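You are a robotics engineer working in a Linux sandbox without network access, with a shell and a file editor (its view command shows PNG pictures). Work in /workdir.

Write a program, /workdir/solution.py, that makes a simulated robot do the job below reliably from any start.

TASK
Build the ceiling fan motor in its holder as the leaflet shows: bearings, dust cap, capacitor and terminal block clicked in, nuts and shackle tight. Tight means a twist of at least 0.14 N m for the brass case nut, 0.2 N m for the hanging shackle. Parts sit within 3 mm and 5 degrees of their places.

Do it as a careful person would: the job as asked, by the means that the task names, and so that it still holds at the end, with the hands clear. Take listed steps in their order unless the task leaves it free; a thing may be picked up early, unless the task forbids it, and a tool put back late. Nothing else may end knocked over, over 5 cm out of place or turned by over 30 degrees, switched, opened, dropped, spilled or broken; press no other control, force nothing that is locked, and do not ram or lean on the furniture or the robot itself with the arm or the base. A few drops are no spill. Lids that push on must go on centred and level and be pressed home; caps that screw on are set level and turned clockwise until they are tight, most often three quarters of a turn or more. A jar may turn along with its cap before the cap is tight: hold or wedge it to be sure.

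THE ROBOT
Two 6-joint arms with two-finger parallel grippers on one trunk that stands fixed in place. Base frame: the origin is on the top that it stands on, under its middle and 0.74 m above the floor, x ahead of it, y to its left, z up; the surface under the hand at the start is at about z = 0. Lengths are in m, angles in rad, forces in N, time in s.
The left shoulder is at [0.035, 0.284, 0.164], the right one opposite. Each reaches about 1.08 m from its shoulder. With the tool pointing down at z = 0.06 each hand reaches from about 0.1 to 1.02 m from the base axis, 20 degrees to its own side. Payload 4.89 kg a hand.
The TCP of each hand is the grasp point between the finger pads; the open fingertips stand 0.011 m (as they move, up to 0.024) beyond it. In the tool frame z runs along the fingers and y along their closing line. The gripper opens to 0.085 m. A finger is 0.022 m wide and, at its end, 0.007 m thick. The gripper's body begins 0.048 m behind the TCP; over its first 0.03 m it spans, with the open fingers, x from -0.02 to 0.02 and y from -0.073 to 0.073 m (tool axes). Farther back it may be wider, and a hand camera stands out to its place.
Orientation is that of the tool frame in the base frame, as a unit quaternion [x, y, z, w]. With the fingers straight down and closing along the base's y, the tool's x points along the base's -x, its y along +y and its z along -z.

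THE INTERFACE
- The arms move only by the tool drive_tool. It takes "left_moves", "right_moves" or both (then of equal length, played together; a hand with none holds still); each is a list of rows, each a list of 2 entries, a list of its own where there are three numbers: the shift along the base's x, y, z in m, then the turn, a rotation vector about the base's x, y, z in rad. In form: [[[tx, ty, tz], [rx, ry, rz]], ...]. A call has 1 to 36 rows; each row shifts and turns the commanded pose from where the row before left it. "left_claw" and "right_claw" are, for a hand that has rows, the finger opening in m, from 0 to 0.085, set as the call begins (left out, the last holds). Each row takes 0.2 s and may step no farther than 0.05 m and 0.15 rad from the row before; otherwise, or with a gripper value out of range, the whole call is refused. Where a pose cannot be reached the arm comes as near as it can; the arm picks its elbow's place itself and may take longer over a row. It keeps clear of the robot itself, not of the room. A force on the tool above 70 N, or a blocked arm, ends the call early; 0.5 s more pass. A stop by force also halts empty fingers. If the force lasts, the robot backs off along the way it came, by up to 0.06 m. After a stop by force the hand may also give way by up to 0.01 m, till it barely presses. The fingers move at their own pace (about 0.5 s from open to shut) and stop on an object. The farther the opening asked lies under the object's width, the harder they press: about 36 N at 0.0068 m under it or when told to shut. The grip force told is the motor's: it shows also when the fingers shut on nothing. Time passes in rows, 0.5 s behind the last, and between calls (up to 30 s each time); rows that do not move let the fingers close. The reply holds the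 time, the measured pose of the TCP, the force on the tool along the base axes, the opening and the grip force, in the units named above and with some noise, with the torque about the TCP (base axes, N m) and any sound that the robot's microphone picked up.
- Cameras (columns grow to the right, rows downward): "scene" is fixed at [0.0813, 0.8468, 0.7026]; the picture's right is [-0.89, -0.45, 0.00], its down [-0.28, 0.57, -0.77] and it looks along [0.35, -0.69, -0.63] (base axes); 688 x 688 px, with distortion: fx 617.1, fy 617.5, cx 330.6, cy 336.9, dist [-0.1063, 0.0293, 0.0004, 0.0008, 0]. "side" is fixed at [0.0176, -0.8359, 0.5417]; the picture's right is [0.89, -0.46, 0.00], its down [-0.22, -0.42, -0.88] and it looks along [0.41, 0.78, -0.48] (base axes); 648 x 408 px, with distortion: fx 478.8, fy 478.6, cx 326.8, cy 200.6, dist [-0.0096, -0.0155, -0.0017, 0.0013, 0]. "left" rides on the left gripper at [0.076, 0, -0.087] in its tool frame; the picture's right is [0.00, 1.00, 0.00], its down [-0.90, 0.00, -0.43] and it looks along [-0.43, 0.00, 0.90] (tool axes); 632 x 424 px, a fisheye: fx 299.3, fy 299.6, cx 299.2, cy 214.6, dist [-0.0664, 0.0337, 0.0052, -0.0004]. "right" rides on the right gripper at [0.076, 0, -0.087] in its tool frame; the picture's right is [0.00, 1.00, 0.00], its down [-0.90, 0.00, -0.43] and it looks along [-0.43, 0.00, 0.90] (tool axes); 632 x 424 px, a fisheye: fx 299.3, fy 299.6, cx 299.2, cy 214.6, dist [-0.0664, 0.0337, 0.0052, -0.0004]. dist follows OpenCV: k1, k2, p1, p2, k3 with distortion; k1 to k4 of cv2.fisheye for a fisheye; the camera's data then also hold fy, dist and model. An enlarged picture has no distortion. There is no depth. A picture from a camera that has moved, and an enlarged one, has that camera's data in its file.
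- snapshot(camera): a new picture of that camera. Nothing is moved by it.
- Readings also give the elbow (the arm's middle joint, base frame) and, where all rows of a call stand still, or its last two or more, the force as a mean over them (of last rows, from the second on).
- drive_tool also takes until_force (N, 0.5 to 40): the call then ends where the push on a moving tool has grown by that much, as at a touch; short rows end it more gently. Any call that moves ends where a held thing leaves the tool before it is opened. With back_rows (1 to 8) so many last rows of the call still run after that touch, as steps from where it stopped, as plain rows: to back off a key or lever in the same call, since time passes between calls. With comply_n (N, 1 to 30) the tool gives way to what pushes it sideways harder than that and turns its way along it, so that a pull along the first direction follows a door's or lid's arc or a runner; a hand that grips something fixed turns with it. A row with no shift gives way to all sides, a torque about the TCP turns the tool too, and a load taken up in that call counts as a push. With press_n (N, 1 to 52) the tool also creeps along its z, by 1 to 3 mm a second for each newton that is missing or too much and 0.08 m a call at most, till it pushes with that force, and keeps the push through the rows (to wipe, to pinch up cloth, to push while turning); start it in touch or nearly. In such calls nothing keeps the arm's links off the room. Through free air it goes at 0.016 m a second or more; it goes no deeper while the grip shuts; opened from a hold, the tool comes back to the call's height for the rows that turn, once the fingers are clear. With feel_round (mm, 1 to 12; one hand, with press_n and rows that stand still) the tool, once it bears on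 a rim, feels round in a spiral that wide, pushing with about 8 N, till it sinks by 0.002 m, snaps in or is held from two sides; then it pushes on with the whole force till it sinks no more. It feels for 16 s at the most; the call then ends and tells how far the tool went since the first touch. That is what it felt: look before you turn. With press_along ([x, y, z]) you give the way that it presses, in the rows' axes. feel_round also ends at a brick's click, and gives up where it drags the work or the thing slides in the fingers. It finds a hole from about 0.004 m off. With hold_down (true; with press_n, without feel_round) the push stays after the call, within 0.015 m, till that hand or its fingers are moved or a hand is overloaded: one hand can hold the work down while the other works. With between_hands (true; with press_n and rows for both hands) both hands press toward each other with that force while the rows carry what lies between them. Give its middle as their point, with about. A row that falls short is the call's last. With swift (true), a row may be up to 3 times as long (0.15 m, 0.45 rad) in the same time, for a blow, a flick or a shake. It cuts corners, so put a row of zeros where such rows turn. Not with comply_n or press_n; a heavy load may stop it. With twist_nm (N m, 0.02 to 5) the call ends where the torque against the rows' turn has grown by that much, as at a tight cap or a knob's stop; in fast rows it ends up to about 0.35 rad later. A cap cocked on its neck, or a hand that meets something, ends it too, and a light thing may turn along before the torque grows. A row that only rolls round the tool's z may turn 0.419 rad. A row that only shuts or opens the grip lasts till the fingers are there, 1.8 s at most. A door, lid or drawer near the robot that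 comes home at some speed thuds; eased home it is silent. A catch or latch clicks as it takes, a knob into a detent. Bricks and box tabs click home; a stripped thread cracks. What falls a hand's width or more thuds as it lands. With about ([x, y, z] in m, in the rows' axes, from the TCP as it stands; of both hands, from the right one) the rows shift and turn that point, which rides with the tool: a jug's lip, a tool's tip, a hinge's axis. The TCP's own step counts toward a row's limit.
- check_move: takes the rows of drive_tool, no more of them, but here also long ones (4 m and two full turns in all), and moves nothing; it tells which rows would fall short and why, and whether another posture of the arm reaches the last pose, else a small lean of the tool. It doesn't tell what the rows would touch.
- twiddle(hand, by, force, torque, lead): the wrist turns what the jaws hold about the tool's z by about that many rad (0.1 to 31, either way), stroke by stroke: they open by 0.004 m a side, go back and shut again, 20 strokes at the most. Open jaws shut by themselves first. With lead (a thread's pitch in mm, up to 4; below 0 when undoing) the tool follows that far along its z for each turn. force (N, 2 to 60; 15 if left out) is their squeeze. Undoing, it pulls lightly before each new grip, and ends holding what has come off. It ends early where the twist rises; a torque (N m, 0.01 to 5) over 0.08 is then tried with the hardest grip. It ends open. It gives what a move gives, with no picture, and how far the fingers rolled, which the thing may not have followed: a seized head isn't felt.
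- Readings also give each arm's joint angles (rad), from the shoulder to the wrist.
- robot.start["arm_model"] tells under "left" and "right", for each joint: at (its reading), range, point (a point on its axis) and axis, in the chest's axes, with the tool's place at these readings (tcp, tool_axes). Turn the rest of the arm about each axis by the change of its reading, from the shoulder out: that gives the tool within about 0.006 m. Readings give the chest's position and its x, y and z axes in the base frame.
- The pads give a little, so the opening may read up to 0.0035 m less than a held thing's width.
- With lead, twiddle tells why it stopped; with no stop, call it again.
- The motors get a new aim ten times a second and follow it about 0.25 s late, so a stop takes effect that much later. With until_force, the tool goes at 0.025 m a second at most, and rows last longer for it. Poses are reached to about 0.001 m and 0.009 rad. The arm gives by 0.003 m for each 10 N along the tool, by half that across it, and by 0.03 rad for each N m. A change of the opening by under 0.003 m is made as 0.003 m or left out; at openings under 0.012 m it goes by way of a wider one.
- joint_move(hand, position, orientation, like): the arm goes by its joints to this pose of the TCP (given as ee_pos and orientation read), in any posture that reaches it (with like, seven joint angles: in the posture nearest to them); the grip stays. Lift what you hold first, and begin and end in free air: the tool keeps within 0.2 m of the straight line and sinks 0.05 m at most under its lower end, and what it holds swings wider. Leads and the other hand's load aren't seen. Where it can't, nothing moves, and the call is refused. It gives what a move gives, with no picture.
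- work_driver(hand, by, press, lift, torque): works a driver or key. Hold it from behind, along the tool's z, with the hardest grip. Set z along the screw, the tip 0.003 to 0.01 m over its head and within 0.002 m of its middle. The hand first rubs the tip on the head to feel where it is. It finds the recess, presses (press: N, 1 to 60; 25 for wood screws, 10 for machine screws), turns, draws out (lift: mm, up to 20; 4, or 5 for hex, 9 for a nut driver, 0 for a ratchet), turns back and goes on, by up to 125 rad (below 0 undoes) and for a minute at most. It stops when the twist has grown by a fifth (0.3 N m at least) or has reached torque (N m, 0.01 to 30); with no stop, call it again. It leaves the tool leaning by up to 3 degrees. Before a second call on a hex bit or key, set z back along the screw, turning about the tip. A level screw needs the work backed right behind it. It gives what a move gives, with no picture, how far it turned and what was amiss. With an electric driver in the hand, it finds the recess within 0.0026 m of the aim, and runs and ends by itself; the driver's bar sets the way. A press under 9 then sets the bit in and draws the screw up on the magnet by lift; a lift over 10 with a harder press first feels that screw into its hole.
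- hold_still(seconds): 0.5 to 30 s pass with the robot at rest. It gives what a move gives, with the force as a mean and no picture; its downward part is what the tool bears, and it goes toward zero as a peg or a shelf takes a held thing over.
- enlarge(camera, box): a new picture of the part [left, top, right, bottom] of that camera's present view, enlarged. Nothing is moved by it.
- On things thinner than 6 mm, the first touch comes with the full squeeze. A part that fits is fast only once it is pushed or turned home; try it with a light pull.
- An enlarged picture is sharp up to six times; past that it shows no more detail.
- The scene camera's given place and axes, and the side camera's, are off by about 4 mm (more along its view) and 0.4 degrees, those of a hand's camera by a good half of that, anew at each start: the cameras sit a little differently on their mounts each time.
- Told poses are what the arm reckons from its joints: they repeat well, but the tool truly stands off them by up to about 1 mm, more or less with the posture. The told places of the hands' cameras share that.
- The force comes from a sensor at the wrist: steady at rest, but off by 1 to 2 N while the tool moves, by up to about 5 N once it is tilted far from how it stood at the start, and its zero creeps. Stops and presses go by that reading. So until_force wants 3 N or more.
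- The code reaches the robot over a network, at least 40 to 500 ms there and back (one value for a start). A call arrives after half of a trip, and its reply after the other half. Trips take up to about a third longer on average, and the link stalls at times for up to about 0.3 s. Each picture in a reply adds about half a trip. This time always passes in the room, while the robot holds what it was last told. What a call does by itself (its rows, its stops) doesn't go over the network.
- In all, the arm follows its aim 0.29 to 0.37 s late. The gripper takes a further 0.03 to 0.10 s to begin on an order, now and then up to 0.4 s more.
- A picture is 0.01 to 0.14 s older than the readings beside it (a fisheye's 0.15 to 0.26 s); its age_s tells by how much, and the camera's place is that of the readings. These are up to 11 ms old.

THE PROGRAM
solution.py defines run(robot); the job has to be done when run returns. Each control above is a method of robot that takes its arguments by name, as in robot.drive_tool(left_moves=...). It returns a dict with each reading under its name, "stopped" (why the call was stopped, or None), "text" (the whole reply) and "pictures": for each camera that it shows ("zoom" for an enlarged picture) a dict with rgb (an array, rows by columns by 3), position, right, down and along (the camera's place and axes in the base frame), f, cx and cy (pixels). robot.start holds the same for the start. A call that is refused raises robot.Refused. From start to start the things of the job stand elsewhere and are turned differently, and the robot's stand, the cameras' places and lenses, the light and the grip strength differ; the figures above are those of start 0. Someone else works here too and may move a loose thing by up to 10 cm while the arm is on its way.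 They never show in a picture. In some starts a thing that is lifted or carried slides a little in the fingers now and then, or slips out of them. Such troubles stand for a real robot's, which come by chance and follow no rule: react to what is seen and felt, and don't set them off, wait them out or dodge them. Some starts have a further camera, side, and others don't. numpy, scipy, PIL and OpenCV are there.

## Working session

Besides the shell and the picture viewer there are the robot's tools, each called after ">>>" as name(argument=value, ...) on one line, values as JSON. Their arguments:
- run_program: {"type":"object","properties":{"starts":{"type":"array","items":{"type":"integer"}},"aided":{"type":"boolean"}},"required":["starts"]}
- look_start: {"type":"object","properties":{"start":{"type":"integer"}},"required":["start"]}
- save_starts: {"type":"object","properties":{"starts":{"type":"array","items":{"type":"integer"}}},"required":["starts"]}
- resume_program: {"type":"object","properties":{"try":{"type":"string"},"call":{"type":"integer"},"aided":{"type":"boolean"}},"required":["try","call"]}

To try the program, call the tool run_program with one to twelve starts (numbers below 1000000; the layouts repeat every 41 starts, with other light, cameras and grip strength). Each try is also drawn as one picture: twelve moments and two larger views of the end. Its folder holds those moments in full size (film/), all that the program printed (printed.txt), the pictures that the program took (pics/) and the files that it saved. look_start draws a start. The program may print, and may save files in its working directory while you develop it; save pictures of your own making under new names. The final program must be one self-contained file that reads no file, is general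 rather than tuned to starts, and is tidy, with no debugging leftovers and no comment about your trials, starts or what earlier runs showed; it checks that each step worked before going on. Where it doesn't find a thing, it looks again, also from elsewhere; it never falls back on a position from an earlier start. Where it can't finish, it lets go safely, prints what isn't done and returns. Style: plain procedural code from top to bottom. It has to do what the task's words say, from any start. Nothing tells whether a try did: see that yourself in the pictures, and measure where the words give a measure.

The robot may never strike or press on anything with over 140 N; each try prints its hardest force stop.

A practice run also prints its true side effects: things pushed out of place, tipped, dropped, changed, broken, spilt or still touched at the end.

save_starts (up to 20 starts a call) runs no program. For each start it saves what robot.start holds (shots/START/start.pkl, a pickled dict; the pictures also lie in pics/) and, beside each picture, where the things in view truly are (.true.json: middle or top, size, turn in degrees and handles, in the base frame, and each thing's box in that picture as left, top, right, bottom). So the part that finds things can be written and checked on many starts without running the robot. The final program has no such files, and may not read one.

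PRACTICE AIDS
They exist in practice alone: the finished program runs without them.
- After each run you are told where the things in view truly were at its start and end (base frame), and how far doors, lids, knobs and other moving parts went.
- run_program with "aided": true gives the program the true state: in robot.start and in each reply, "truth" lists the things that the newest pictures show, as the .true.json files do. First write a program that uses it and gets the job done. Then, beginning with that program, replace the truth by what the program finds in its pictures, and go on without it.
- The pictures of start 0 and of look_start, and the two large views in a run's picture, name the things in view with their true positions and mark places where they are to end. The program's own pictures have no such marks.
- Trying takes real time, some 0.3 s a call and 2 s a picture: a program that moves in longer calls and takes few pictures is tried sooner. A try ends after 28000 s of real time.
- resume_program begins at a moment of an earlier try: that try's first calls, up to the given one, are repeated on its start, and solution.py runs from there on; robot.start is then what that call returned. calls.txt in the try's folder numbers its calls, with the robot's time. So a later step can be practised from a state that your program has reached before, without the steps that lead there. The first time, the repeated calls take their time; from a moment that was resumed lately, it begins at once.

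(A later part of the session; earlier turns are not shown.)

```bash
cd /workdir && cat src/35_find.py src/70_handle.py
```

```text
# ---------------------------------------------------------------- finding the things on the bench

UPRIGHT, ON_SIDE, ON_FLANK, ON_HEAD = (0, 0, 0), (0, np.pi / 2, 0), (np.pi / 2, 0, 0), (np.pi, 0, 0)

# Of each kind: the paint that gives it away, that paint's spread and height in mm, and the ways it can lie.
# A way comes with the turn in degrees after which it looks the same, and a handicap if it shows little detail.
KINDS = {'case': ('iron', 45, 35, [(UPRIGHT, 0, 0)]),
         'cover': ('copper', 45, 15, [(UPRIGHT, 0, 0)]),
         'canopy': ('copper', 20, 45, [(UPRIGHT, 0, 0)]),
         'stator': ('coil', 25, 33, [(UPRIGHT, 0, 0)]),
         'rotor ring': ('yellow', 50, 20, [(UPRIGHT, 0, 0)]),
         'carrier plate': ('navy', 20, 5, [(UPRIGHT, 360, 0)]),
         'tray': (None, 40, 20, [(UPRIGHT, 360, 0)]),
         'stand': (None, 45, 18, [(UPRIGHT, 0, 0.4)]),
         'blue bearing': ('blue', 12, 11, [(UPRIGHT, 0, 0)]),
         'red bearing': ('red', 11, 10, [(UPRIGHT, 0, 0)]),
         'dust cap': ('steel', 15, 12, [(UPRIGHT, 0, 0), (ON_HEAD, 0, 0.1)]),
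         'washer': ('steel', 5, 12, [(UPRIGHT, 0, 0)]),
         'capacitor': ('white', 10, 18, [(ON_SIDE, 360, 0), (UPRIGHT, 0, 0), (ON_HEAD, 0, 0.15)]),
         'shackle': ('grey', 12, 18, [(ON_SIDE, 360, 0), (UPRIGHT, 180, 0), (ON_FLANK, 360, 0.05)]),
         'terminal block': ('white', 8, 14, [(UPRIGHT, 180, 0), (ON_SIDE, 360, 0.2), (ON_FLANK, 360, 0.25),
                                             (ON_HEAD, 180, 0.25)]),
         'sleeve': ('black', 7, 15, [(UPRIGHT, 0, 0), (ON_SIDE, 180, 0)]),
         'nut': ('brass', 7, 14, [(ON_SIDE, 360, 0), (UPRIGHT, 0, 0.08), (ON_HEAD, 0, 0.05)]),
         'spacer': ('brass', 7, 12, [(UPRIGHT, 0, 0), (ON_SIDE, 180, 0)])}

ON_STAND = 0.0043
FLAT_TOPPED = ('tray', 'holder', 'stand', 'dust cap', 'red bearing', 'blue bearing')

# The work place as it stands round the holder: the bench from its edge to the tape, the leaflet and the wall.
BENCH_SIDES = (-0.53, 0.44)
LEAFLET_FOOT, LEAFLET_TOP, LEAFLET_HALF = 0.165, (0.329, 0.265), 0.215
WALL = 0.36


def form_of(thing):
    return W['shapes'][thing['kind']]


def middle_of(thing):
    return moved(thing['T'], form_of(thing)['middle'])


def cloud_of(thing):
    return moved(thing['T'], form_of(thing)['cloud'])


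def resting(kind, R, spot):
    """The pose in which a part with these axes has its middle over the spot and its lowest point at its height."""
    form = W['shapes'][kind]
    middle = R @ form['middle']
    return frame(np.asarray(spot) - [middle[0], middle[1], (form['cloud'] @ R[2]).min() * (R[2, 2] < 0.99)], R)


def rest_axes(way, period, step=15):
    return [rot([0, 0, np.radians(yaw)]) @ rot(way) for yaw in range(0, period or 1, step)]


def supports(spot, things):
    """The heights at which something at about this spot could rest: on the bench or on one of the things."""
    tops = np.vstack([cloud_of(thing) for thing in things if thing['kind'] in FLAT_TOPPED] + [np.ones((1, 3))])
    tops = tops[norm(tops[:, :2] - spot[:2]) < 0.02]
    heights = set()
    for offset in ((0, 0), (0.009, 0), (-0.009, 0), (0, 0.009), (0, -0.009)):
        heights.add(round(tops[norm(tops[:, :2] - spot[:2] - offset) < 0.004, 2].max(initial=0.), 3))
    return sorted(heights)


def furniture():
    """Corner points of the robot's feet and trunk and, once the holder is known, of the leaflet."""
    ring = np.array([level(a) for a in np.arange(12) * np.pi / 6])
    solids = [np.vstack([ring * r + (x, y, 0), ring * r + (x, y, 0.2)])
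              for x, y, r in ((0.06, -0.42, 0.078), (0.06, 0.42, 0.078), (0.01, 0, 0.06))]
    if 'case' in W:
        solids.append(W['case']['T'][:3, 3] + [(x, y, z) for x, z in ((LEAFLET_FOOT, 0), LEAFLET_TOP, (WALL, 0))
                                               for y in (-LEAFLET_HALF, LEAFLET_HALF)])
    return solids


def cover_up(mask, pic, points, shrink):
    """Clears from the mask what the points' hull hides."""
    ahead = (points - pic['eye']) @ pic['axes'][2] > 0.02
    if ahead.sum() > 2:
        cv2.fillConvexPoly(mask, cv2.convexHull((project(pic, points[ahead]) / shrink).astype(np.int32)), 0)


def open_view(pic, things, small):
    """At a quarter of the picture's size: where it shows something other than furniture, the hand or a large thing."""
    mask = np.ones((len(pic['rgb']) // 4,) * 2, np.uint8)
    if small:
        wide = int(0.035 * pic['f'] / pic['eye'][2] / 4) * 2 + 1
        foreign = (layer(pic, 4, 'wood')[64:-64, 64:-64, 0] < 0.5).astype(np.uint8)
        mask -= cv2.morphologyEx(foreign, cv2.MORPH_OPEN, cv2.getStructuringElement(cv2.MORPH_ELLIPSE, (wide, wide)))
    for solid in furniture() + [faces.reshape(-1, 3) for faces in pic['screens']]:
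        cover_up(mask, pic, solid, 4)
    for thing in things:
        if form_of(thing)['size'] > 0.04 and thing['kind'] not in ('tray', 'holder'):
            solid = np.ones_like(mask)
            for face in (project(pic, moved(thing['T'], form_of(thing)['faces'])) / 4).astype(np.int32):
                cv2.fillConvexPoly(solid, face, 0)
            mask *= cv2.erode(solid, np.ones((3, 3)))
    return mask


def within_reach(kind, spot):
    if kind == 'case':
        return 0.2 < spot[0] < 0.55 and abs(spot[1]) < 0.25
    x, y, _ = spot - W['case']['T'][:3, 3]
    return spot[0] > 0.03 and x < (LEAFLET_FOOT if abs(y) < LEAFLET_HALF - 0.01 else WALL) and BENCH_SIDES[0] < y < BENCH_SIDES[1] + 0.015


def likely_spots(kind, pics, masks):
    """Places where the kind's paint gathers, the most likely first."""
    paint, spread, height, _ = KINDS[kind]
    peaks = []
    for pic, mask in zip(pics, masks):
        sigma = spread * MM * pic['f'] / pic['eye'][2] / 4
        share = cv2.resize(layer(pic, 2, paint)[64:-64, 64:-64, 0], mask.shape, interpolation=cv2.INTER_AREA) * mask
        cue = cv2.GaussianBlur(share, (0, 0), sigma, borderType=cv2.BORDER_CONSTANT)
        if spread < 10:
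            cue -= 1.5 * cv2.GaussianBlur(share, (0, 0), 3 * sigma)
        for v, u in np.argwhere((cue == maximum_filter(cue, int(2 * sigma) + 3)) & (cue > 0.03)):
            peaks.append((cue[v, u], on_level(pic, np.array([u, v]) * 4 + 1.5, height * MM)))
    spots = []
    for _, spot in sorted(peaks, key=lambda peak: -peak[0]):
        if within_reach(kind, spot) and all(norm(spot - other) > max(0.012, spread * MM) for other in spots):
            spots.append(spot)
    return spots


def best_view(pics, masks, spot, radius):
    """The picture that shows the spot and its surroundings most fully and directly."""
    points = spot + radius * np.array([(0, 0, 0), (1, 0, 0), (-1, 0, 0), (0, 1, 0), (0, -1, 0)])
    costs = []
    for pic, mask in zip(pics, masks):
        u, v = (project(pic, points[in_view(pic, points)]) / 4).astype(int).T
        costs.append(norm((pic['eye'] - spot)[:2]) - 0.03 * mask[v, u].sum() - 0.2 * len(u))
    return pics[int(np.argmin(costs))]


def overlap(a, b):
    """The share of the smaller thing's outline, seen from above, that it shares with the other at the same height."""
    small, large = sorted((a, b), key=lambda thing: form_of(thing)['size'])
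    points, cloud = cloud_of(small), cloud_of(large)
    if norm(middle_of(a) - middle_of(b)) > form_of(a)['size'] + form_of(b)['size'] + 0.01:
        return 0.
    if a['kind'] == b['kind'] and norm((middle_of(a) - middle_of(b))[:2]) < 0.015:
        return 1.
    hull = cv2.convexHull((cloud[:, :2] / MM).astype(np.float32))
    inside = np.array([cv2.pointPolygonTest(hull, tuple(p / MM), True) > -2 for p in thinned(points[:, :2], 60)])
    return inside.mean() * (points[:, 2].min() < min(cloud[:, 2].max(), form_of(large)['height']) - 0.004)


def spots_to_try(kind, pics, masks, things):
    if kind == 'stand':
        return [spot for x in np.arange(0.15, 0.7, 0.13) for y in np.arange(-0.55, 0.5, 0.13)
                for spot in [np.array([x, y, 0.018])] if within_reach(kind, spot)]
    if kind == 'tray':
        return [middle_of(thing) for thing in things if thing['kind'] == 'washer'][:2]
    spots = likely_spots(kind, pics, masks)
    if kind == 'washer':
        spots[:0] = [moved(thing['T'], np.array([RAIL, y, 22]) * MM) for thing in things if thing['kind'] == 'tray'
                     for y in (-WASHER_PITCH, 0, WASHER_PITCH)]
    spots.sort(key=lambda spot: spot[1] > (W['case']['T'][1, 3] + BENCH_SIDES[1] if 'case' in W else 1) - 0.012 or any(
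        norm((spot - middle_of(thing))[:2]) < 0.6 * form_of(thing)['size'] < 0.02 for thing in things))
    return spots[:14 if W['shapes'][kind]['size'] < 0.04 else 4]


def guesses(kind, pics, things):
    """Poses that things of this kind may have in pictures taken from above, each with its score."""
    form, (_, spread, height, ways) = W['shapes'][kind], KINDS[kind]
    small = form['size'] < 0.04
    masks = [open_view(pic, things, small) for pic in pics]
    found = []
    for spot in spots_to_try(kind, pics, masks, things):
        pic = best_view(pics, masks, spot, 0.8 * form['size'])
        if not in_view(pic, spot):
            continue
        tries = []
        for z in supports(spot, things)[-(kind == 'washer'):] if small else [0.] + [ON_STAND] * (kind == 'stator'):
            under = on_level(pic, project(pic, spot), z + height * MM) * [1, 1, 0] + z * UP
            for way, period, handicap in ways:
                poses = [resting(kind, R, under) for R in rest_axes(way, period, 15 if small else 6)]
                best = search(form, poses, [pic], (3 + 1.5 * spread) * MM, max(0.9, spread / 25) * MM)
                tries += [(score - handicap, T, handicap) for score, T in best[:2 if small else 4]]
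        for _, T, handicap in sorted(tries, key=lambda item: -item[0])[:5]:
            T = fit(form, T, [pic], (2, 2, 0.3, 0.5, 0.5, 6), reaches=(1.2, 0.8, 0.6) if small else (4, 3, 2, 1.2, 0.8))
            found.append(dict(kind=kind, T=T, score=match(form, T, [pic], 0.6 * MM) - handicap))
    return found


def find(wanted, pics, things):
    """The matches for the wanted kinds that are best in sum and have room beside each other and the given things."""
    found = [guess for kind in set(wanted) for guess in guesses(kind, pics, things) if guess['score'] > 0.25]
    choices = []
    for size_bonus in (0, 20, 50) if len(set(wanted)) > 1 else (0,):
        left, chosen = list(wanted), []
        for thing in sorted(found, key=lambda thing: -thing['score'] - size_bonus * form_of(thing)['size']):
            others = [other for other in chosen + things if 'tray' not in (thing['kind'], other['kind']) and other['kind'] != 'holder']
            if thing['kind'] in left and all(overlap(thing, other) < 0.5 for other in others):
                left.remove(thing['kind'])
                chosen.append(thing)
        choices.append(chosen)
    return max(choices, key=lambda chosen: sum(thing['score'] - 0.2 for thing in chosen))


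# ---------------------------------------------------------------- picking up and setting down

def lower(hand, T, force=5, step=0.002):
    """Lowers the tool to the pose, or till it meets something. Tells how far above the pose it has ended."""
    glide(hand, T, step, until_force=force)
    return tool(hand)[2, 3] - T[2, 3]


def rise(hand, height, **options):
    return glide(hand, shifted(W['aim'][hand], height * UP), 0.012, **options)


def set_fingers(hand, width):
    drive(hand, [], claw=width, wait=4)


def shut_on(hand, kind, plan):
    """Grips a part: a washer gently, lest it flips, and the rubber sleeve so lightly that it stays round."""
    width = plan['width']
    if kind == 'sleeve':
        for squeeze in (0.0012, 0.0016, 0.002):
            set_fingers(hand, width + FINGER_ROOM)
            set_fingers(hand, width - squeeze)
            log('sleeve', mm(squeeze), mm(opening(hand)), grip_force(hand))
            if grip_force(hand) > 1.8:
                break
    else:
        for claw in (0.012,) if 'corner' in plan else (0.0175, 0.0135) if kind == 'washer' else (0,):
            set_fingers(hand, claw)


def gripping(hand, kind, width, give):
    """Tells whether the fingers stand on a part of this width, or of up to give less."""
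    return -give < opening(hand) - width < 0.0028 and (grip_force(hand) > 4 or kind == 'sleeve')


def holding(hand):
    """Makes sure that the part is still between the fingers."""
    thing = W['held'][hand]
    if thing['slipped'] or not gripping(hand, thing['kind'], thing['width'], 0.0025):
        raise Missing(f"the {thing['kind']} has left the fingers")


def look_again(hand, thing):
    """Makes sure, from just above it, that the part still lies as it was measured."""
    form = form_of(thing)
    pics = [screened(photo(hand, middle_of(thing), form['size'] + 0.01), thing)]
    here, best = (fit(form, T, pics, (1, 1, 0.2, 0.3, 0.3, 2), reaches=(1, 0.7, 0.5, 0.35))
                  for T in (thing['T'], search(form, [thing['T']], pics, 0.008, 0.5 * MM)[0][1]))
    scores = [match(form, T, pics, alone=False) for T in (here, best)]
    log('hover', thing['kind'], pics[0].get('name'), np.round(scores, 2), 'here', mm(here[:3, 3] - thing['T'][:3, 3]), deg(rotvec(here[:3, :3] @ thing['T'][:3, :3].T)), 'best', mm(best[:3, 3] - thing['T'][:3, 3]))
    T = best if scores[1] > scores[0] + 0.12 else here
    if max(scores) < 0.3 or apart(T, thing['T'])[0] > 0.0035:
        raise Missing(f"the {thing['kind']} has been moved")
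    thing['T'] = T


def pick_up(thing, plan):
    hand, wide = plan['hand'], plan['width'] + 2 * FINGER_ROOM
    thing['T'] = plan['T']
    height = hover_height(thing, thing['T'] @ plan['G'], plan['width'])
    make_way(hand, plan['park'])
    travel(hand, shifted(thing['T'] @ plan['G'], height * UP), claw=wide, wait=2)
    look_again(hand, thing)
    grasp = thing['T'] @ plan['G']
    heights = [height, *np.arange(height - 0.002, 0.01, -0.004), 0.008, 0.006, 0.004, 0.002, 0]
    if drive(hand, [shifted(grasp, z * UP) for z in heights], until_force=6) and apart(tool(hand), grasp)[0] > 0.002:
        rise(hand, height)
        raise Missing(f"the fingers met something at the {thing['kind']}")
    settle(hand, grasp)
    if 'corner' in plan:
        down = lower(hand, shifted(grasp, -0.005 * UP), 3.5, 0.0007) - 0.005
        grasp, plan['G'] = shifted(grasp, down * UP), shifted(plan['G'], down * UP)
        log('corner', plan['lean'], DEV.get('ahead'), 'down', mm(down))
    off = moved(inverse(tool(hand)), grasp[:3, 3])
    shut_on(hand, thing['kind'], plan)
    log('gripped', mm(off), 'width', mm(opening(hand)), mm(plan['width']), W['reading'][hand + '_grasp_force'], force_on(hand))
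    if not gripping(hand, thing['kind'], plan['width'], 0.007):
        set_fingers(hand, wide)
        rise(hand, height)
        raise Missing(f"the fingers missed the {thing['kind']}")
    taken = shifted(inverse(plan['G']), 0.5 * off * (1, 0, 1))
    thing.update(taken=taken, grip=taken, width=opening(hand), wide=wide, slipped=False)
    W['held'][hand] = thing
    rise(hand, 0.045, wait=1)
    holding(hand)


def look_in_hand(hand):
    """Measures how the part sits in the fingers. Tells whether it has slid or turned in them since it was taken."""
    thing = W['held'][hand]
    holding(hand)
    form, T, closing = form_of(thing), tool(hand) @ thing['taken'], tool(hand)[:3, 1]
    middle = moved(T, form['middle'])
    pic = photo(hand, middle, form['size'] + 0.012)
    ray = unit(middle - pic['eye'])
    axes = np.c_[unit(cross(closing, ray)), closing, unit(ray - closing * (ray @ closing))]
    large, reaches = form['size'] > 0.04, (1.5, 1, 0.7, 0.5, 0.35, 0.25)

    def merit(S):
        return evidence(form, S, pic) * (1 - 0.5 * apart(S, T)[1])

    F = fit(form, T, [pic], (1, 2, 0.3 if large else 0.03, 0.3, 0.5 if large else 0.1, 0.3), axes, reaches)
    poses = [shifted(turned(T, angle * closing, middle), -drop * UP)
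             for angle in np.radians(np.arange(-30, 31, 3)) for drop in (-0.003, 0, 0.003, 0.006, 0.01)]
    slid = max((fit(form, S, [pic], (2, 2, 1 if large else 0.2, 1, 3, 1), axes, reaches)
                for _, S in search(form, poses, [pic], 0.003, 0.5 * MM)[:8]), key=merit)
    for name, S in (('in hand', F), ('  slid', slid)):
        log(name, pic['name'], round(match(form, T, [pic]), 2), round(match(form, S, [pic]), 2), round(merit(S)), mm((moved(S, form['middle']) - middle) @ tool(hand)[:3, :3]), deg(rotvec(S[:3, :3] @ T[:3, :3].T) @ tool(hand)[:3, :3]))
    if match(form, slid, [pic]) > match(form, F, [pic]) + 0.1 and merit(slid) > max(0., 1.2 * merit(F)):
        F = slid
    if thing['kind'] == 'sleeve' and match(form, F, [pic]) < 0.3:
        thing['slipped'] = True
        holding(hand)
    thing['grip'] = inverse(tool(hand)) @ (turned_to_marks('holes', F, [pic], 5) if thing['kind'] == 'cover' else F)
    return F is slid or match(form, F, [pic]) < 0.25


def carrying(hand, T):
    """The pose of the tool that puts the part it holds at this pose."""
    return T @ inverse(W['held'][hand]['grip'])


def let_go(hand):
    """Opens the fingers and notes where the part is."""
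    thing = W['held'].pop(hand)
    thing['T'] = tool(hand) @ thing['grip']
    set_fingers(hand, thing['wide'])
    return thing


def within_room(hand, goals):
    """Of the (cost, pose) goals for the held part the best that the hand has room for; None if there is none."""
    thing = W['held'][hand]
    T = best_goal(hand, dict(G=inverse(thing['grip']), width=thing['width']), goals, scene(hand))[1]
    return None if T is None else T @ thing['grip']


def landing(hand, T):
    """The pose T for setting the held part down or, if the hand has no room there, one turned from it or at a free place.

    None if there is no such pose."""
    thing = W['held'][hand]
    middle, shifts = moved(T, form_of(thing)['middle']), [(0, np.zeros(3))]
    if thing['kind'] not in ('washer', 'stator'):
        foot = np.r_[middle[:2], moved(T, form_of(thing)['cloud'])[:, 2].min()]
        shifts += [(2 + cost, spot - foot) for cost, spot in free_spots(thing)[hand]]
    return within_room(hand, [(cost + 4 * abs(yaw), shifted(turned(T, yaw * UP, middle), shift))
                              for cost, shift in shifts for yaw in np.arange(-3, 3.1, 0.5)])


def set_down(hand, T):
    """Sets the held part down at the pose T, or near it if it has slid in the fingers."""
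    thing = W['held'][hand]
    travel(hand, carrying(hand, shifted(T, 0.03 * UP)))
    slid = look_in_hand(hand)
    if slid:
        place = landing(hand, T)
        T, thing['grip'] = (T, thing['taken']) if place is None else (place, thing['grip'])
        travel(hand, carrying(hand, shifted(T, 0.03 * UP)))
    if lower(hand, carrying(hand, shifted(T, (0.014 if slid else 0.006) * UP)), 5, 0.003) > 0.002:
        W['things'].append(dict(kind='lump', T=frame(moved(T, form_of(thing)['middle']) * (1, 1, 0))))
        raise Trouble('something lies in the way')
    short = lower(hand, carrying(hand, shifted(T, -0.004 * UP)), 3.5, 0.001)
    log('set down', mm(short - 0.004))
    let_go(hand)
    thing.update(T=T, sure=False)
    rise(hand, hover_height(thing, tool(hand), thing['wide']))
```

```bash
cd /workdir && cat src/80_fit.py
```

```text
# ---------------------------------------------------------------- fitting a part

# Of each part: what it goes onto and, as heights of its foot over that thing's origin in mm, from where it is lowered,
# where it may catch on the way, below which it may be let go, how low the hand must be able to take it, and its home.
FITS = {'red bearing': ('case', 31, [27], 25, 23.5, 21),
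        'rotor ring': ('case', 48, [44, 41], 38.5, 37.5, 34),
        'stator': ('case', 43, [39, 31], 27, 23, 22),
        'spacer': ('shaft', 181, [177, 94], 85, 60, 59.8),
        'cover': ('case', 181, [62, 51], 49, 44, 44),
        'washer': ('stud', 67, [64], 60, 56, 48.5),
        'nut': ('stud in washer', 67, [64], 60, 55, 50.5),
        'blue bearing': ('shaft', 181, [177, 94, 81], 85, 77, 74),
        'dust cap': ('shaft', 181, [167, 84, 81], 82, 77, 76.3),
        'carrier plate': ('shaft', 181, [177], 140, 94, 94),
        'terminal block': ('carrier plate', 12, [8], 7, 4, 3),
        'capacitor': ('carrier plate', 14, [10], 9, 4, 3),
        'sleeve': ('shaft', 181, [177], 150, 122, 121.8),
        'canopy': ('shaft', 181, [139, 123, 97], 105, 95, 94.8),
        'shackle': ('shaft', 181, [177], 175, 168, 162.8)}
POCKETS = {'terminal block': (-24, 0), 'capacitor': (25, 0)}

# Parts that must not be felt into place: rubbing on the shaft's end, they would lever the parts below out of their seats.
LEVERING = ('carrier plate', 'sleeve', 'canopy', 'shackle')

# Parts that click in: the fingers' opening for pressing on them and the height of their top, in mm.
CLICKS = {'red bearing': (18, 10), 'blue bearing': (21, 11), 'dust cap': (26, 12), 'terminal block': (6, 17), 'capacitor': (17, 38)}

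# Parts that screw on, and the twist in N m that makes them tight.
THREADS = {'nut': 0.14, 'shackle': 0.2}


def fitted(kind):
    return [thing for thing in known(kind) if not thing.get('loose')]


def target_for(kind):
    """What the next part of this kind goes onto, as it is known so far."""
    name = FITS[kind][0]
    if name.startswith('stud'):
        return dict(kind=name, T=W['case']['T'] @ frame(np.r_[STUDS[len(fitted(kind))], 0] * MM))
    return dict(kind=name, T=W['case']['T']) if name == 'shaft' else fitted(name)[0]


def seat(kind, target, height, yaw=0.):
    """The part's pose on its target with its foot at this height in mm."""
    return target['T'] @ frame(np.r_[POCKETS.get(kind, (0, 0)), height] * MM, rot(yaw * UP))


def yaws_for(kind):
    return np.radians(np.arange(0, 360, {'cover': 120, 'terminal block': 180}.get(kind, 15)))


def lookouts(hand, T):
    """Three poses in a row, where the open hand has room. The middle one is straight above the given one."""
    boxes, around = hand_boxes(0.085), scene(hand)
    for height in np.arange(0.02, 0.2, 0.01):
        poses = [shifted(T, height * UP + side * T[:3, 1]) for side in (-0.016, 0, 0.016)]
        if all(room_at(P, boxes, around) > 0.012 for P in poses):
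            break
    return [P if (arm_room(hand, P, boxes, around) or 0) > 0.002 else poses[1] for P in poses]


def play_of(kind):
    """How far sideways a thing in the holder may be found from its place. The carrier plate turns with the shaft."""
    return 0.008 if kind in POCKETS else 0.004


def measure(thing, pics, rises=(0,)):
    """Measures a thing in the holder, near where it is thought to be. Tells how well it matches."""
    form, kind, T = form_of(thing), thing['kind'], thing['T']
    pics, poses = [screened(pic, thing) for pic in pics], [T]
    if kind in ('carrier plate', 'terminal block', 'capacitor', 'canopy'):
        poses += [turned(T, 0.035 * level(angle)) for angle in np.arange(6) * np.pi / 3]
    if kind in ('carrier plate', 'terminal block', 'shackle'):
        span = 90 if kind == 'shackle' else 12
        poses = [turned(P, yaw * UP) for P in poses for yaw in np.radians(np.arange(-span, span + 1, 3))]
    if kind == 'shaft':
        poses, rises = [shifted(T, (x, y, 0)) for x, y in product((-0.002, 0, 0.002), repeat=2)], (-1.5, 0, 1.5)
    tilt = 0.1 if kind in ('case', 'stud', 'stud in washer') else 1
    found = [T] + [P for _, P in search(form, poses, pics, play_of(kind), 0.4 * MM, np.array(rises) * MM)[:3]]
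    found = [fit(form, P, pics, (1, 1, 0.2 if len(rises) == 1 else 1, tilt, tilt, 2), reaches=(0.8, 0.6, 0.45, 0.35, 0.25, 0.2))
             for P in found]
    T = max(found, key=lambda P: match(form, P, pics, alone=False) - 10 * apart(P, thing['T'])[0])
    if kind == 'case':
        T = turned_to_marks('studs', T, pics, 8)
    log('sight', kind, pics[0].get('name'), round(match(form, T, pics, alone=False), 2), mm(moved(T, form['middle']) - middle_of(thing)), deg(rotvec(T[:3, :3] @ thing['T'][:3, :3].T)))
    thing['T'] = T
    return match(form, T, pics, alone=False)


def pictures_from(hand, poses, thing):
    pics = []
    for T in poses:
        travel(hand, T, claw=0.085)
        pics.append(photo(hand, middle_of(thing), form_of(thing)['size'] + 0.008))
    return pics


def take_aim(hand, T, target):
    """Measures what a part goes onto, with the hand turned as it will be at pose T. The motor has play in its holder."""
    pics = pictures_from(hand, lookouts(hand, T)[::2], target)
    before, middle = target['T'], middle_of(target)
    if measure(target, pics) < 0.3:
        target['T'] = before
        raise Trouble(f"the {target['kind']} cannot be made out")
    ray = moved(target['T'], form_of(target)['height'] * UP) - np.mean([pic['eye'] for pic in pics], 0)
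    target['T'] = shifted(target['T'], ray * (middle - middle_of(target))[2] / ray[2])
    for thing in W['things'] if target['kind'] != 'carrier plate' else ():
        if thing['kind'] in (*FITS, 'case') and not thing.get('loose') and thing is not target:
            thing['T'] = shifted(thing['T'], middle_of(target) - middle)


def foot_height(hand, target):
    return moved(inverse(target['T']), (tool(hand) @ W['held'][hand]['grip'])[:3, 3])[2] / MM


def slide_on(hand, kind, target, yaw):
    """Lowers the held part on its way home till it is held up, slowly where it may catch. Tells its height."""
    _, _, catches, _, lowest, home = FITS[kind]
    for force in (5, 7, 7):
        heights = [foot_height(hand, target)]
        while heights[-1] > home - 2:
            heights.append(heights[-1] - (1 if any(-2 < heights[-1] - z < 6 for z in catches + [lowest, home]) else 3.5))
        drive(hand, [carrying(hand, seat(kind, target, z, yaw)) for z in heights[1:]], wait=1, until_force=force)
        height = foot_height(hand, target)
        log('slid to', round(height, 1), force_on(hand))
        if height < lowest + 1.5 or height > heights[0] - 1:
            break
    return height


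def insert(hand, kind, target, yaw):
    """Brings the held part over its target and lowers it till it is safe to let go."""
    _, start, _, safe, lowest, _ = FITS[kind]
    travel(hand, carrying(hand, seat(kind, target, start + 20, yaw)), wait=2)
    if look_in_hand(hand) and (kind == 'shackle' or within_room(hand, [(0, seat(kind, target, lowest + 2, yaw))]) is None):
        raise Trouble(f'the {kind} has slid in the fingers')
    above = carrying(hand, seat(kind, target, start, yaw))
    glide(hand, above, 0.004, until_force=6, wait=1)
    settle(hand, above)
    for _ in range(3):
        height = slide_on(hand, kind, target, yaw)
        holding(hand)
        if height < safe or kind in LEVERING:
            break
        before = tool(hand)
        drive(hand, [], wait=4, press_n=8, feel_round=3, press_along=[0, 0, -1])
        log('felt', mm(tool(hand)[:3, 3] - before[:3, 3]))
        if foot_height(hand, target) > height - 1.5:
            break
        target = dict(target, T=shifted(target['T'], (tool(hand) - before)[:3, 3] * (1, 1, 0)))
    if foot_height(hand, target) > safe:
        raise Trouble(f'the {kind} does not go in')


def press_pose(hand, thing, centre, width):
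    """The pose with the most room in which the fingertips bear on the centre of the part's top."""
    around, yaw = scene(hand, [thing]), heading(W['aim'][hand][:3, 1]) + np.pi / 2
    stances = [(0, aside * MM) for aside in (0, 3, -3, 6, -6)]
    stances += [(lean, -0.011 * np.sign(lean)) for lean in np.outer(np.arange(0.1, 1.01, 0.1), (1, -1)).ravel()]
    poses = []
    for lean, aside in stances:
        R = downward(yaw, lean)
        T = frame(centre - R @ (aside, 0, finger_reach(width)), R)
        if arm_room(hand, T, hand_boxes(width), around) is not None:
            gaps = [hand_gap(shifted(T, z * UP), hand_boxes(wide, width), around['points'], 0.003)
                    for z, wide in ((0, width), (0.014, opening(hand)))]
            poses.append((min(0.0015, *gaps), T))
    if not poses:
        raise Trouble(f"no way to press on the {thing['kind']}")
    log('press pose', [round(p[0] * 1000, 1) for p in poses[:9]], deg(np.pi - tilt_of(max(poses, key=lambda item: item[0])[1])), mm(max(p[0] for p in poses)))
    return max(poses, key=lambda item: item[0])[1]


def bear_down(hand, zero, forces, **options):
    """Presses down with each of the forces in turn, giving way to what pushes the tool sideways."""
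    for force in forces:
        aside = np.clip((force_on(hand) - zero) * 0.15, -1.2, 1.2) * (MM, MM, 0)
        drive(hand, [shifted(W['aim'][hand], aside)], wait=7, press_n=force, press_along=[0, 0, -1], **options)


def press_home(hand, thing, home, forces):
    """Presses on the part's top with both fingertips. Tells how far above its home it then is, in mm."""
    width, top = np.array(CLICKS[thing['kind']]) * MM
    T = press_pose(hand, thing, moved(home, top * UP), width)
    rise(hand, max(0.002, T[2, 3] + 0.014 - W['aim'][hand][2, 3]))
    glide(hand, shifted(T, 0.014 * UP), 0.008, until_force=6)
    set_fingers(hand, width)
    zero = force_on(hand)
    log('press touch', mm(lower(hand, shifted(T, -0.004 * UP), 4, 0.001) - 0.004))
    bear_down(hand, zero, forces)
    log('pressed', mm(tool(hand)[:3, 3] - T[:3, 3]))
    glide(hand, shifted(T, 0.004 * UP), 0.003, wait=1)
    height = lower(hand, shifted(T, -0.004 * UP), 4, 0.001) - 0.004
    glide(hand, shifted(T, 0.012 * UP), 0.004)
    log('height after press', mm(height), W['heard'])
    return height / MM


def click_in(hand, thing, home):
    """Presses the part till it is heard to snap in, or sits as low as it does when it has."""
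    for forces in ((18, 32, 32), (20, 34, 45)):
        height = press_home(hand, thing, home, forces)
        if W['heard'] and height < 2.5:
            return
    if height > 0.3:
        raise Trouble(f"the {thing['kind']} does not click in")


def window(hand, T, width, around):
    """How far the tool can roll round its axis from this pose: anticlockwise and clockwise."""
    boxes, ends = hand_boxes(width + 2 * FINGER_ROOM, width), []
    for way in (-0.1, 0.1):
        angle = 0
        while True:
            P = turned(T, (angle + way) * T[:3, 2])
            if (arm_room(hand, P, boxes, around) is None or abs(joints_for(hand, P)[5]) > JOINT_HIGH[5] - 0.12
                    or room_at(P, boxes, around, most=0.005) < 0.002):
                break
            angle += way
        ends.append(abs(angle))
    return ends


def roll(hand, T, start, end, step, claw, **options):
    """Sets the fingers at pose T rolled clockwise by start, then rolls on to end. Tells whether it was stopped."""
    angles = np.r_[start, start, np.linspace(start, end, int(abs(end - start) / step) + 2)]
    return drive(hand, [turned(T, angle * T[:3, 2]) for angle in angles], claw, **options)


def twist_on(hand):
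    return W['reading'][hand + '_torque'][2]


def upright_at(spot, tips, width, R):
    """The tool's pose straight over the spot, turned like R, with its fingertips at this height in mm."""
    return frame((*spot[:2], tips * MM + finger_reach(width)), downward(heading(R[:, 1]) + np.pi / 2))


def turn_nut_down(hand, nut, grasp, T, back, ahead):
    """Turns the nut down its stud stroke by stroke, and at last in small steps. Tells the twist it takes.

    The pads slip over the nut's ribs, so only the highest readings tell the twist.
    grasp: where the hand holds it. T: where it takes hold anew. back, ahead: how far it has room to roll."""
    angle, rolled, twists, zeros = 0., 0., np.zeros(3), [twist_on(hand)]
    while rolled < 60 and (twists > 0.1).sum() < 24 and np.sort(twists)[-3:].mean() < 1.6 * THREADS['nut']:
        if angle > ahead - 0.05:
            if grasp is not T:
                drive(hand, [], claw=nut['wide'], wait=3)
                glide(hand, turned(T, angle * T[:3, 2]), 0.002)
            roll(hand, T, angle, -back, 0.4, nut['wide'])
            grasp, angle = T, -back
            zeros.append(twist_on(hand))
        before = joints_of(hand)[5]
        if max(twists[-4:]) > 0.07:
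            roll(hand, grasp, angle, min(ahead, angle + 0.11), 0.11, 0., wait=2)
            twist = twist_on(hand) - np.mean(zeros[-6:])
        else:
            stopped = roll(hand, grasp, angle, min(ahead, angle + np.pi), 0.3, 0., wait=2, twist_nm=0.14)
            twist = 0.08 if stopped and 'torque' in stopped else twist_on(hand) - np.mean(zeros[-6:])
        gone = (joints_of(hand)[5] - before) * MIRROR[hand][1]
        angle, rolled, twists = angle + gone, rolled + max(gone, 0.1), np.r_[twists, twist]
        log('rolled', round(rolled, 2), 'twist', round(twists[-1], 3), mm(opening(hand)), force_on(hand))
        if abs(opening(hand) - nut['width']) > 0.004:
            raise Missing('the nut has left the fingers')
    return np.sort(twists)[-3:].mean()


def screw_nut(hand, nut):
    """Screws the nut on till it is tight, and lets go of it."""
    grasp = W['aim'][hand]
    T = upright_at(grasp[:3, 3], 69.5, nut['width'], grasp[:3, :3])
    if W['held'].pop(hand, None) and np.pi - tilt_of(grasp) > 0.035:
        grasp = T = upright_at((grasp @ nut['grip'])[:3, 3], 69.5, nut['width'], grasp[:3, :3])
        set_fingers(hand, nut['wide'])
        glide(hand, T, 0.002)
    nut['hold'] = T
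    try:
        back, ahead = window(hand, T, nut['width'], scene(hand, [nut]))
        log('window', back, ahead)
        if back + ahead < 0.6:
            raise Trouble('no room to turn the nut')
        twist = turn_nut_down(hand, nut, grasp, T, back, ahead)
    finally:
        set_fingers(hand, nut['wide'])
    log('nut twist', round(twist, 3))
    if twist < 1.1 * THREADS['nut']:
        raise Trouble(f'the nut took a twist of only {twist:.2f} N m')


def over_shackle(hand, shackle, turn, tips):
    """Takes the open hand over the shackle, with its closing line at this angle to the pin and room to roll on.

    Gives the pose at which its fingertips are at the given height in mm, and that room."""
    poses = [upright_at(middle_of(shackle), tips, 0.025, shackle['T'][:3, :3] @ rot((turn + half) * UP)) for half in (0, np.pi)]
    T, room = max([(T, window(hand, T, 0.034, scene(hand, [shackle]))[1]) for T in poses], key=lambda item: item[1])
    travel(hand, shifted(T, (0.245 - tips * MM) * UP), claw=0.042)
    return T, room


def run_down(hand, shackle, T, strokes):
    """Runs the shackle down by half turns. The fingers drive it loosely, so that they do not lever on the shaft."""
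    back, ahead = window(hand, T, 0.034, scene(hand, [shackle]))
    log('window', back, ahead)
    if back + ahead < np.pi:
        raise Trouble('no room to turn the shackle')
    end, zero = min(ahead, np.pi), joints_of(hand)[5]
    for goal, claw in [(min(end, 0.5), 0.)] + [(end, 0.0265), (end - np.pi, 0.042)] * strokes:
        for _ in range(3):
            if not roll(hand, T, (joints_of(hand)[5] - zero) * MIRROR[hand][1], goal, 0.4, claw):
                break
        log('stroke', round(goal, 1), mm(opening(hand)), force_on(hand))


def reach_canopy(hand):
    """Sets a fingertip on the canopy at each side of its boss. Gives the pose to withdraw to and the force's zero."""
    top, around = moved(fitted('canopy')[0]['T'], 0.054 * UP), scene(hand)
    for lean, yaw in product((64, 60), (80, 70, 90, 60, 100, 50, 110, 120)):
        R = downward(-np.radians(yaw) * MIRROR[hand][1], -np.radians(lean))
        T = frame(top - R @ (0.011, 0, finger_reach(0.054)), R)
        away = shifted(T, 0.008 * UP - 0.14 * R[:, 2])
        if joints_for(hand, T) is not None and route(hand, W['aim'][hand], away, hand_boxes(0.085, 0.054), around):
            travel(hand, away, claw=0.054)
            stopped, zero = glide(hand, shifted(T, 0.008 * UP), 0.01, until_force=6, wait=3), force_on(hand)
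            if stopped or lower(hand, shifted(T, -0.006 * UP), 4, 0.001) > 0.011:
                glide(hand, away, 0.01)
                raise Trouble('the fingers met something at the canopy')
            return away, zero
    raise Trouble('the canopy cannot be held')


def wind_up(hand, room):
    """Turns the gripped shackle in small steps till it is well tight or the shaft slips. Tells the twist it takes."""
    zero, twists = twist_on(hand), [0.] * 3
    while len(twists) - 3 < room / 0.12 - 1 and np.mean(twists[-3:]) < 1.4 * THREADS['shackle']:
        drive(hand, [turned(W['aim'][hand], -angle * UP) for angle in (0.06, 0.12)])
        twists.append(twist_on(hand) - zero)
        log('twist', round(twists[-1], 3), mm(opening(hand)), mm(tool(hand)[:3, 3]), force_on(hand), force_on(OTHER[hand]))
    return max(np.convolve(twists, np.ones(3) / 3))


def pull_tight(hand, shackle, hold):
    """Turns the shackle by its cheeks, while both hands press so that friction holds the shaft. Tells the twist.

    hold: the force on the canopy. It is raised by steps and kept low, lest a part that has clicked in comes out."""
    (T, room), other = over_shackle(hand, shackle, 0, shackle['T'][2, 3] / MM + 48.5), OTHER[hand]
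    (away, other_zero), twist = reach_canopy(other), 0.
    try:
        lower(hand, T, 5, 0.004)
        drive(hand, [], wait=3)
        zero = force_on(hand)
        set_fingers(hand, 0.)
        log('cheeks', mm(opening(hand)), mm(tool(hand)[:3, 3] - T[:3, 3]), zero, force_on(hand), other_zero, force_on(other), room)
        if gripping(hand, 'shackle', 0.0264, 0.002):
            bear_down(other, other_zero, (12, 22, hold), hold_down=True)
            bear_down(hand, zero, (15, 30, 43, 43))
            twist = wind_up(hand, room)
            bear_down(hand, zero, (20, 2))
    finally:
        set_fingers(hand, 0.042)
        rise(hand, 0.04)
        rise(other, 0.02)
        glide(other, away)
    return twist


def screw_shackle(hand, shackle):
    """Screws the shackle on till it is tight, and lets go of it."""
    home, twist = shackle['home'], 0.
    if hand in W['held']:
        let_go(hand)
        T = upright_at(home[:3, 3], 196, 0.025, tool(hand)[:3, :3])
        glide(hand, T, 0.002)
        settle(hand, T)
        run_down(hand, shackle, T, 9)
    for hold in (26, 30, 33, 36):
        if step_back(hand, shackle) == 'gone':
            raise Missing('the shackle is not on the shaft')
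        height = (shackle['T'] - home)[2, 3] / MM
        log('shackle height', round(height, 1), deg(heading(shackle['T'][:3, 0])))
        if height < 1.2:
            twist = max(twist, pull_tight(hand, shackle, hold))
            if twist > 1.2 * THREADS['shackle']:
                return
        else:
            T = over_shackle(hand, shackle, np.pi / 2, 196)[0]
            if lower(hand, T, 5, 0.004) < 0.002:
                run_down(hand, shackle, T, int(height / 0.75) + 2)
    if twist < THREADS['shackle']:
        raise Trouble(f'the shackle took a twist of only {twist:.2f} N m')


def make_fast(hand, thing):
    """Screws the part tight, clicks it in or just lets go of it, as its kind asks."""
    if thing['kind'] == 'nut':
        screw_nut(hand, thing)
    elif thing['kind'] == 'shackle':
        screw_shackle(hand, thing)
    elif hand in W['held']:
        let_go(hand)
    if thing['kind'] in CLICKS:
        click_in(hand, thing, thing['home'])
    thing['fast'] = True


def verdict(thing, pics):
    """Tells whether the pictures show a part that was put in as 'home', as sitting 'high' in its place, or as 'gone'."""
    thing['T'] = thing['home']
    before, score = middle_of(thing), measure(thing, pics, np.arange(-2, 9))
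    off = middle_of(thing) - before
    if score < 0.4 or norm(off[:2]) > play_of(thing['kind']):
        return 'gone'
    if abs(off[2]) > 0.0027 or tilt_of(thing['T']) > 0.07:
        return 'high'
    if thing['kind'] != 'shackle':
        thing['T'] = shifted(thing['T'], -off[2] * UP)
    return 'home'


def step_back(hand, thing):
    """Backs away from the part just put in and tells how it sits."""
    thing['T'] = thing['home']
    poses = lookouts(hand, W['aim'][hand])
    glide(hand, poses[1], 0.012)
    return verdict(thing, pictures_from(hand, poses[::2], thing))
```

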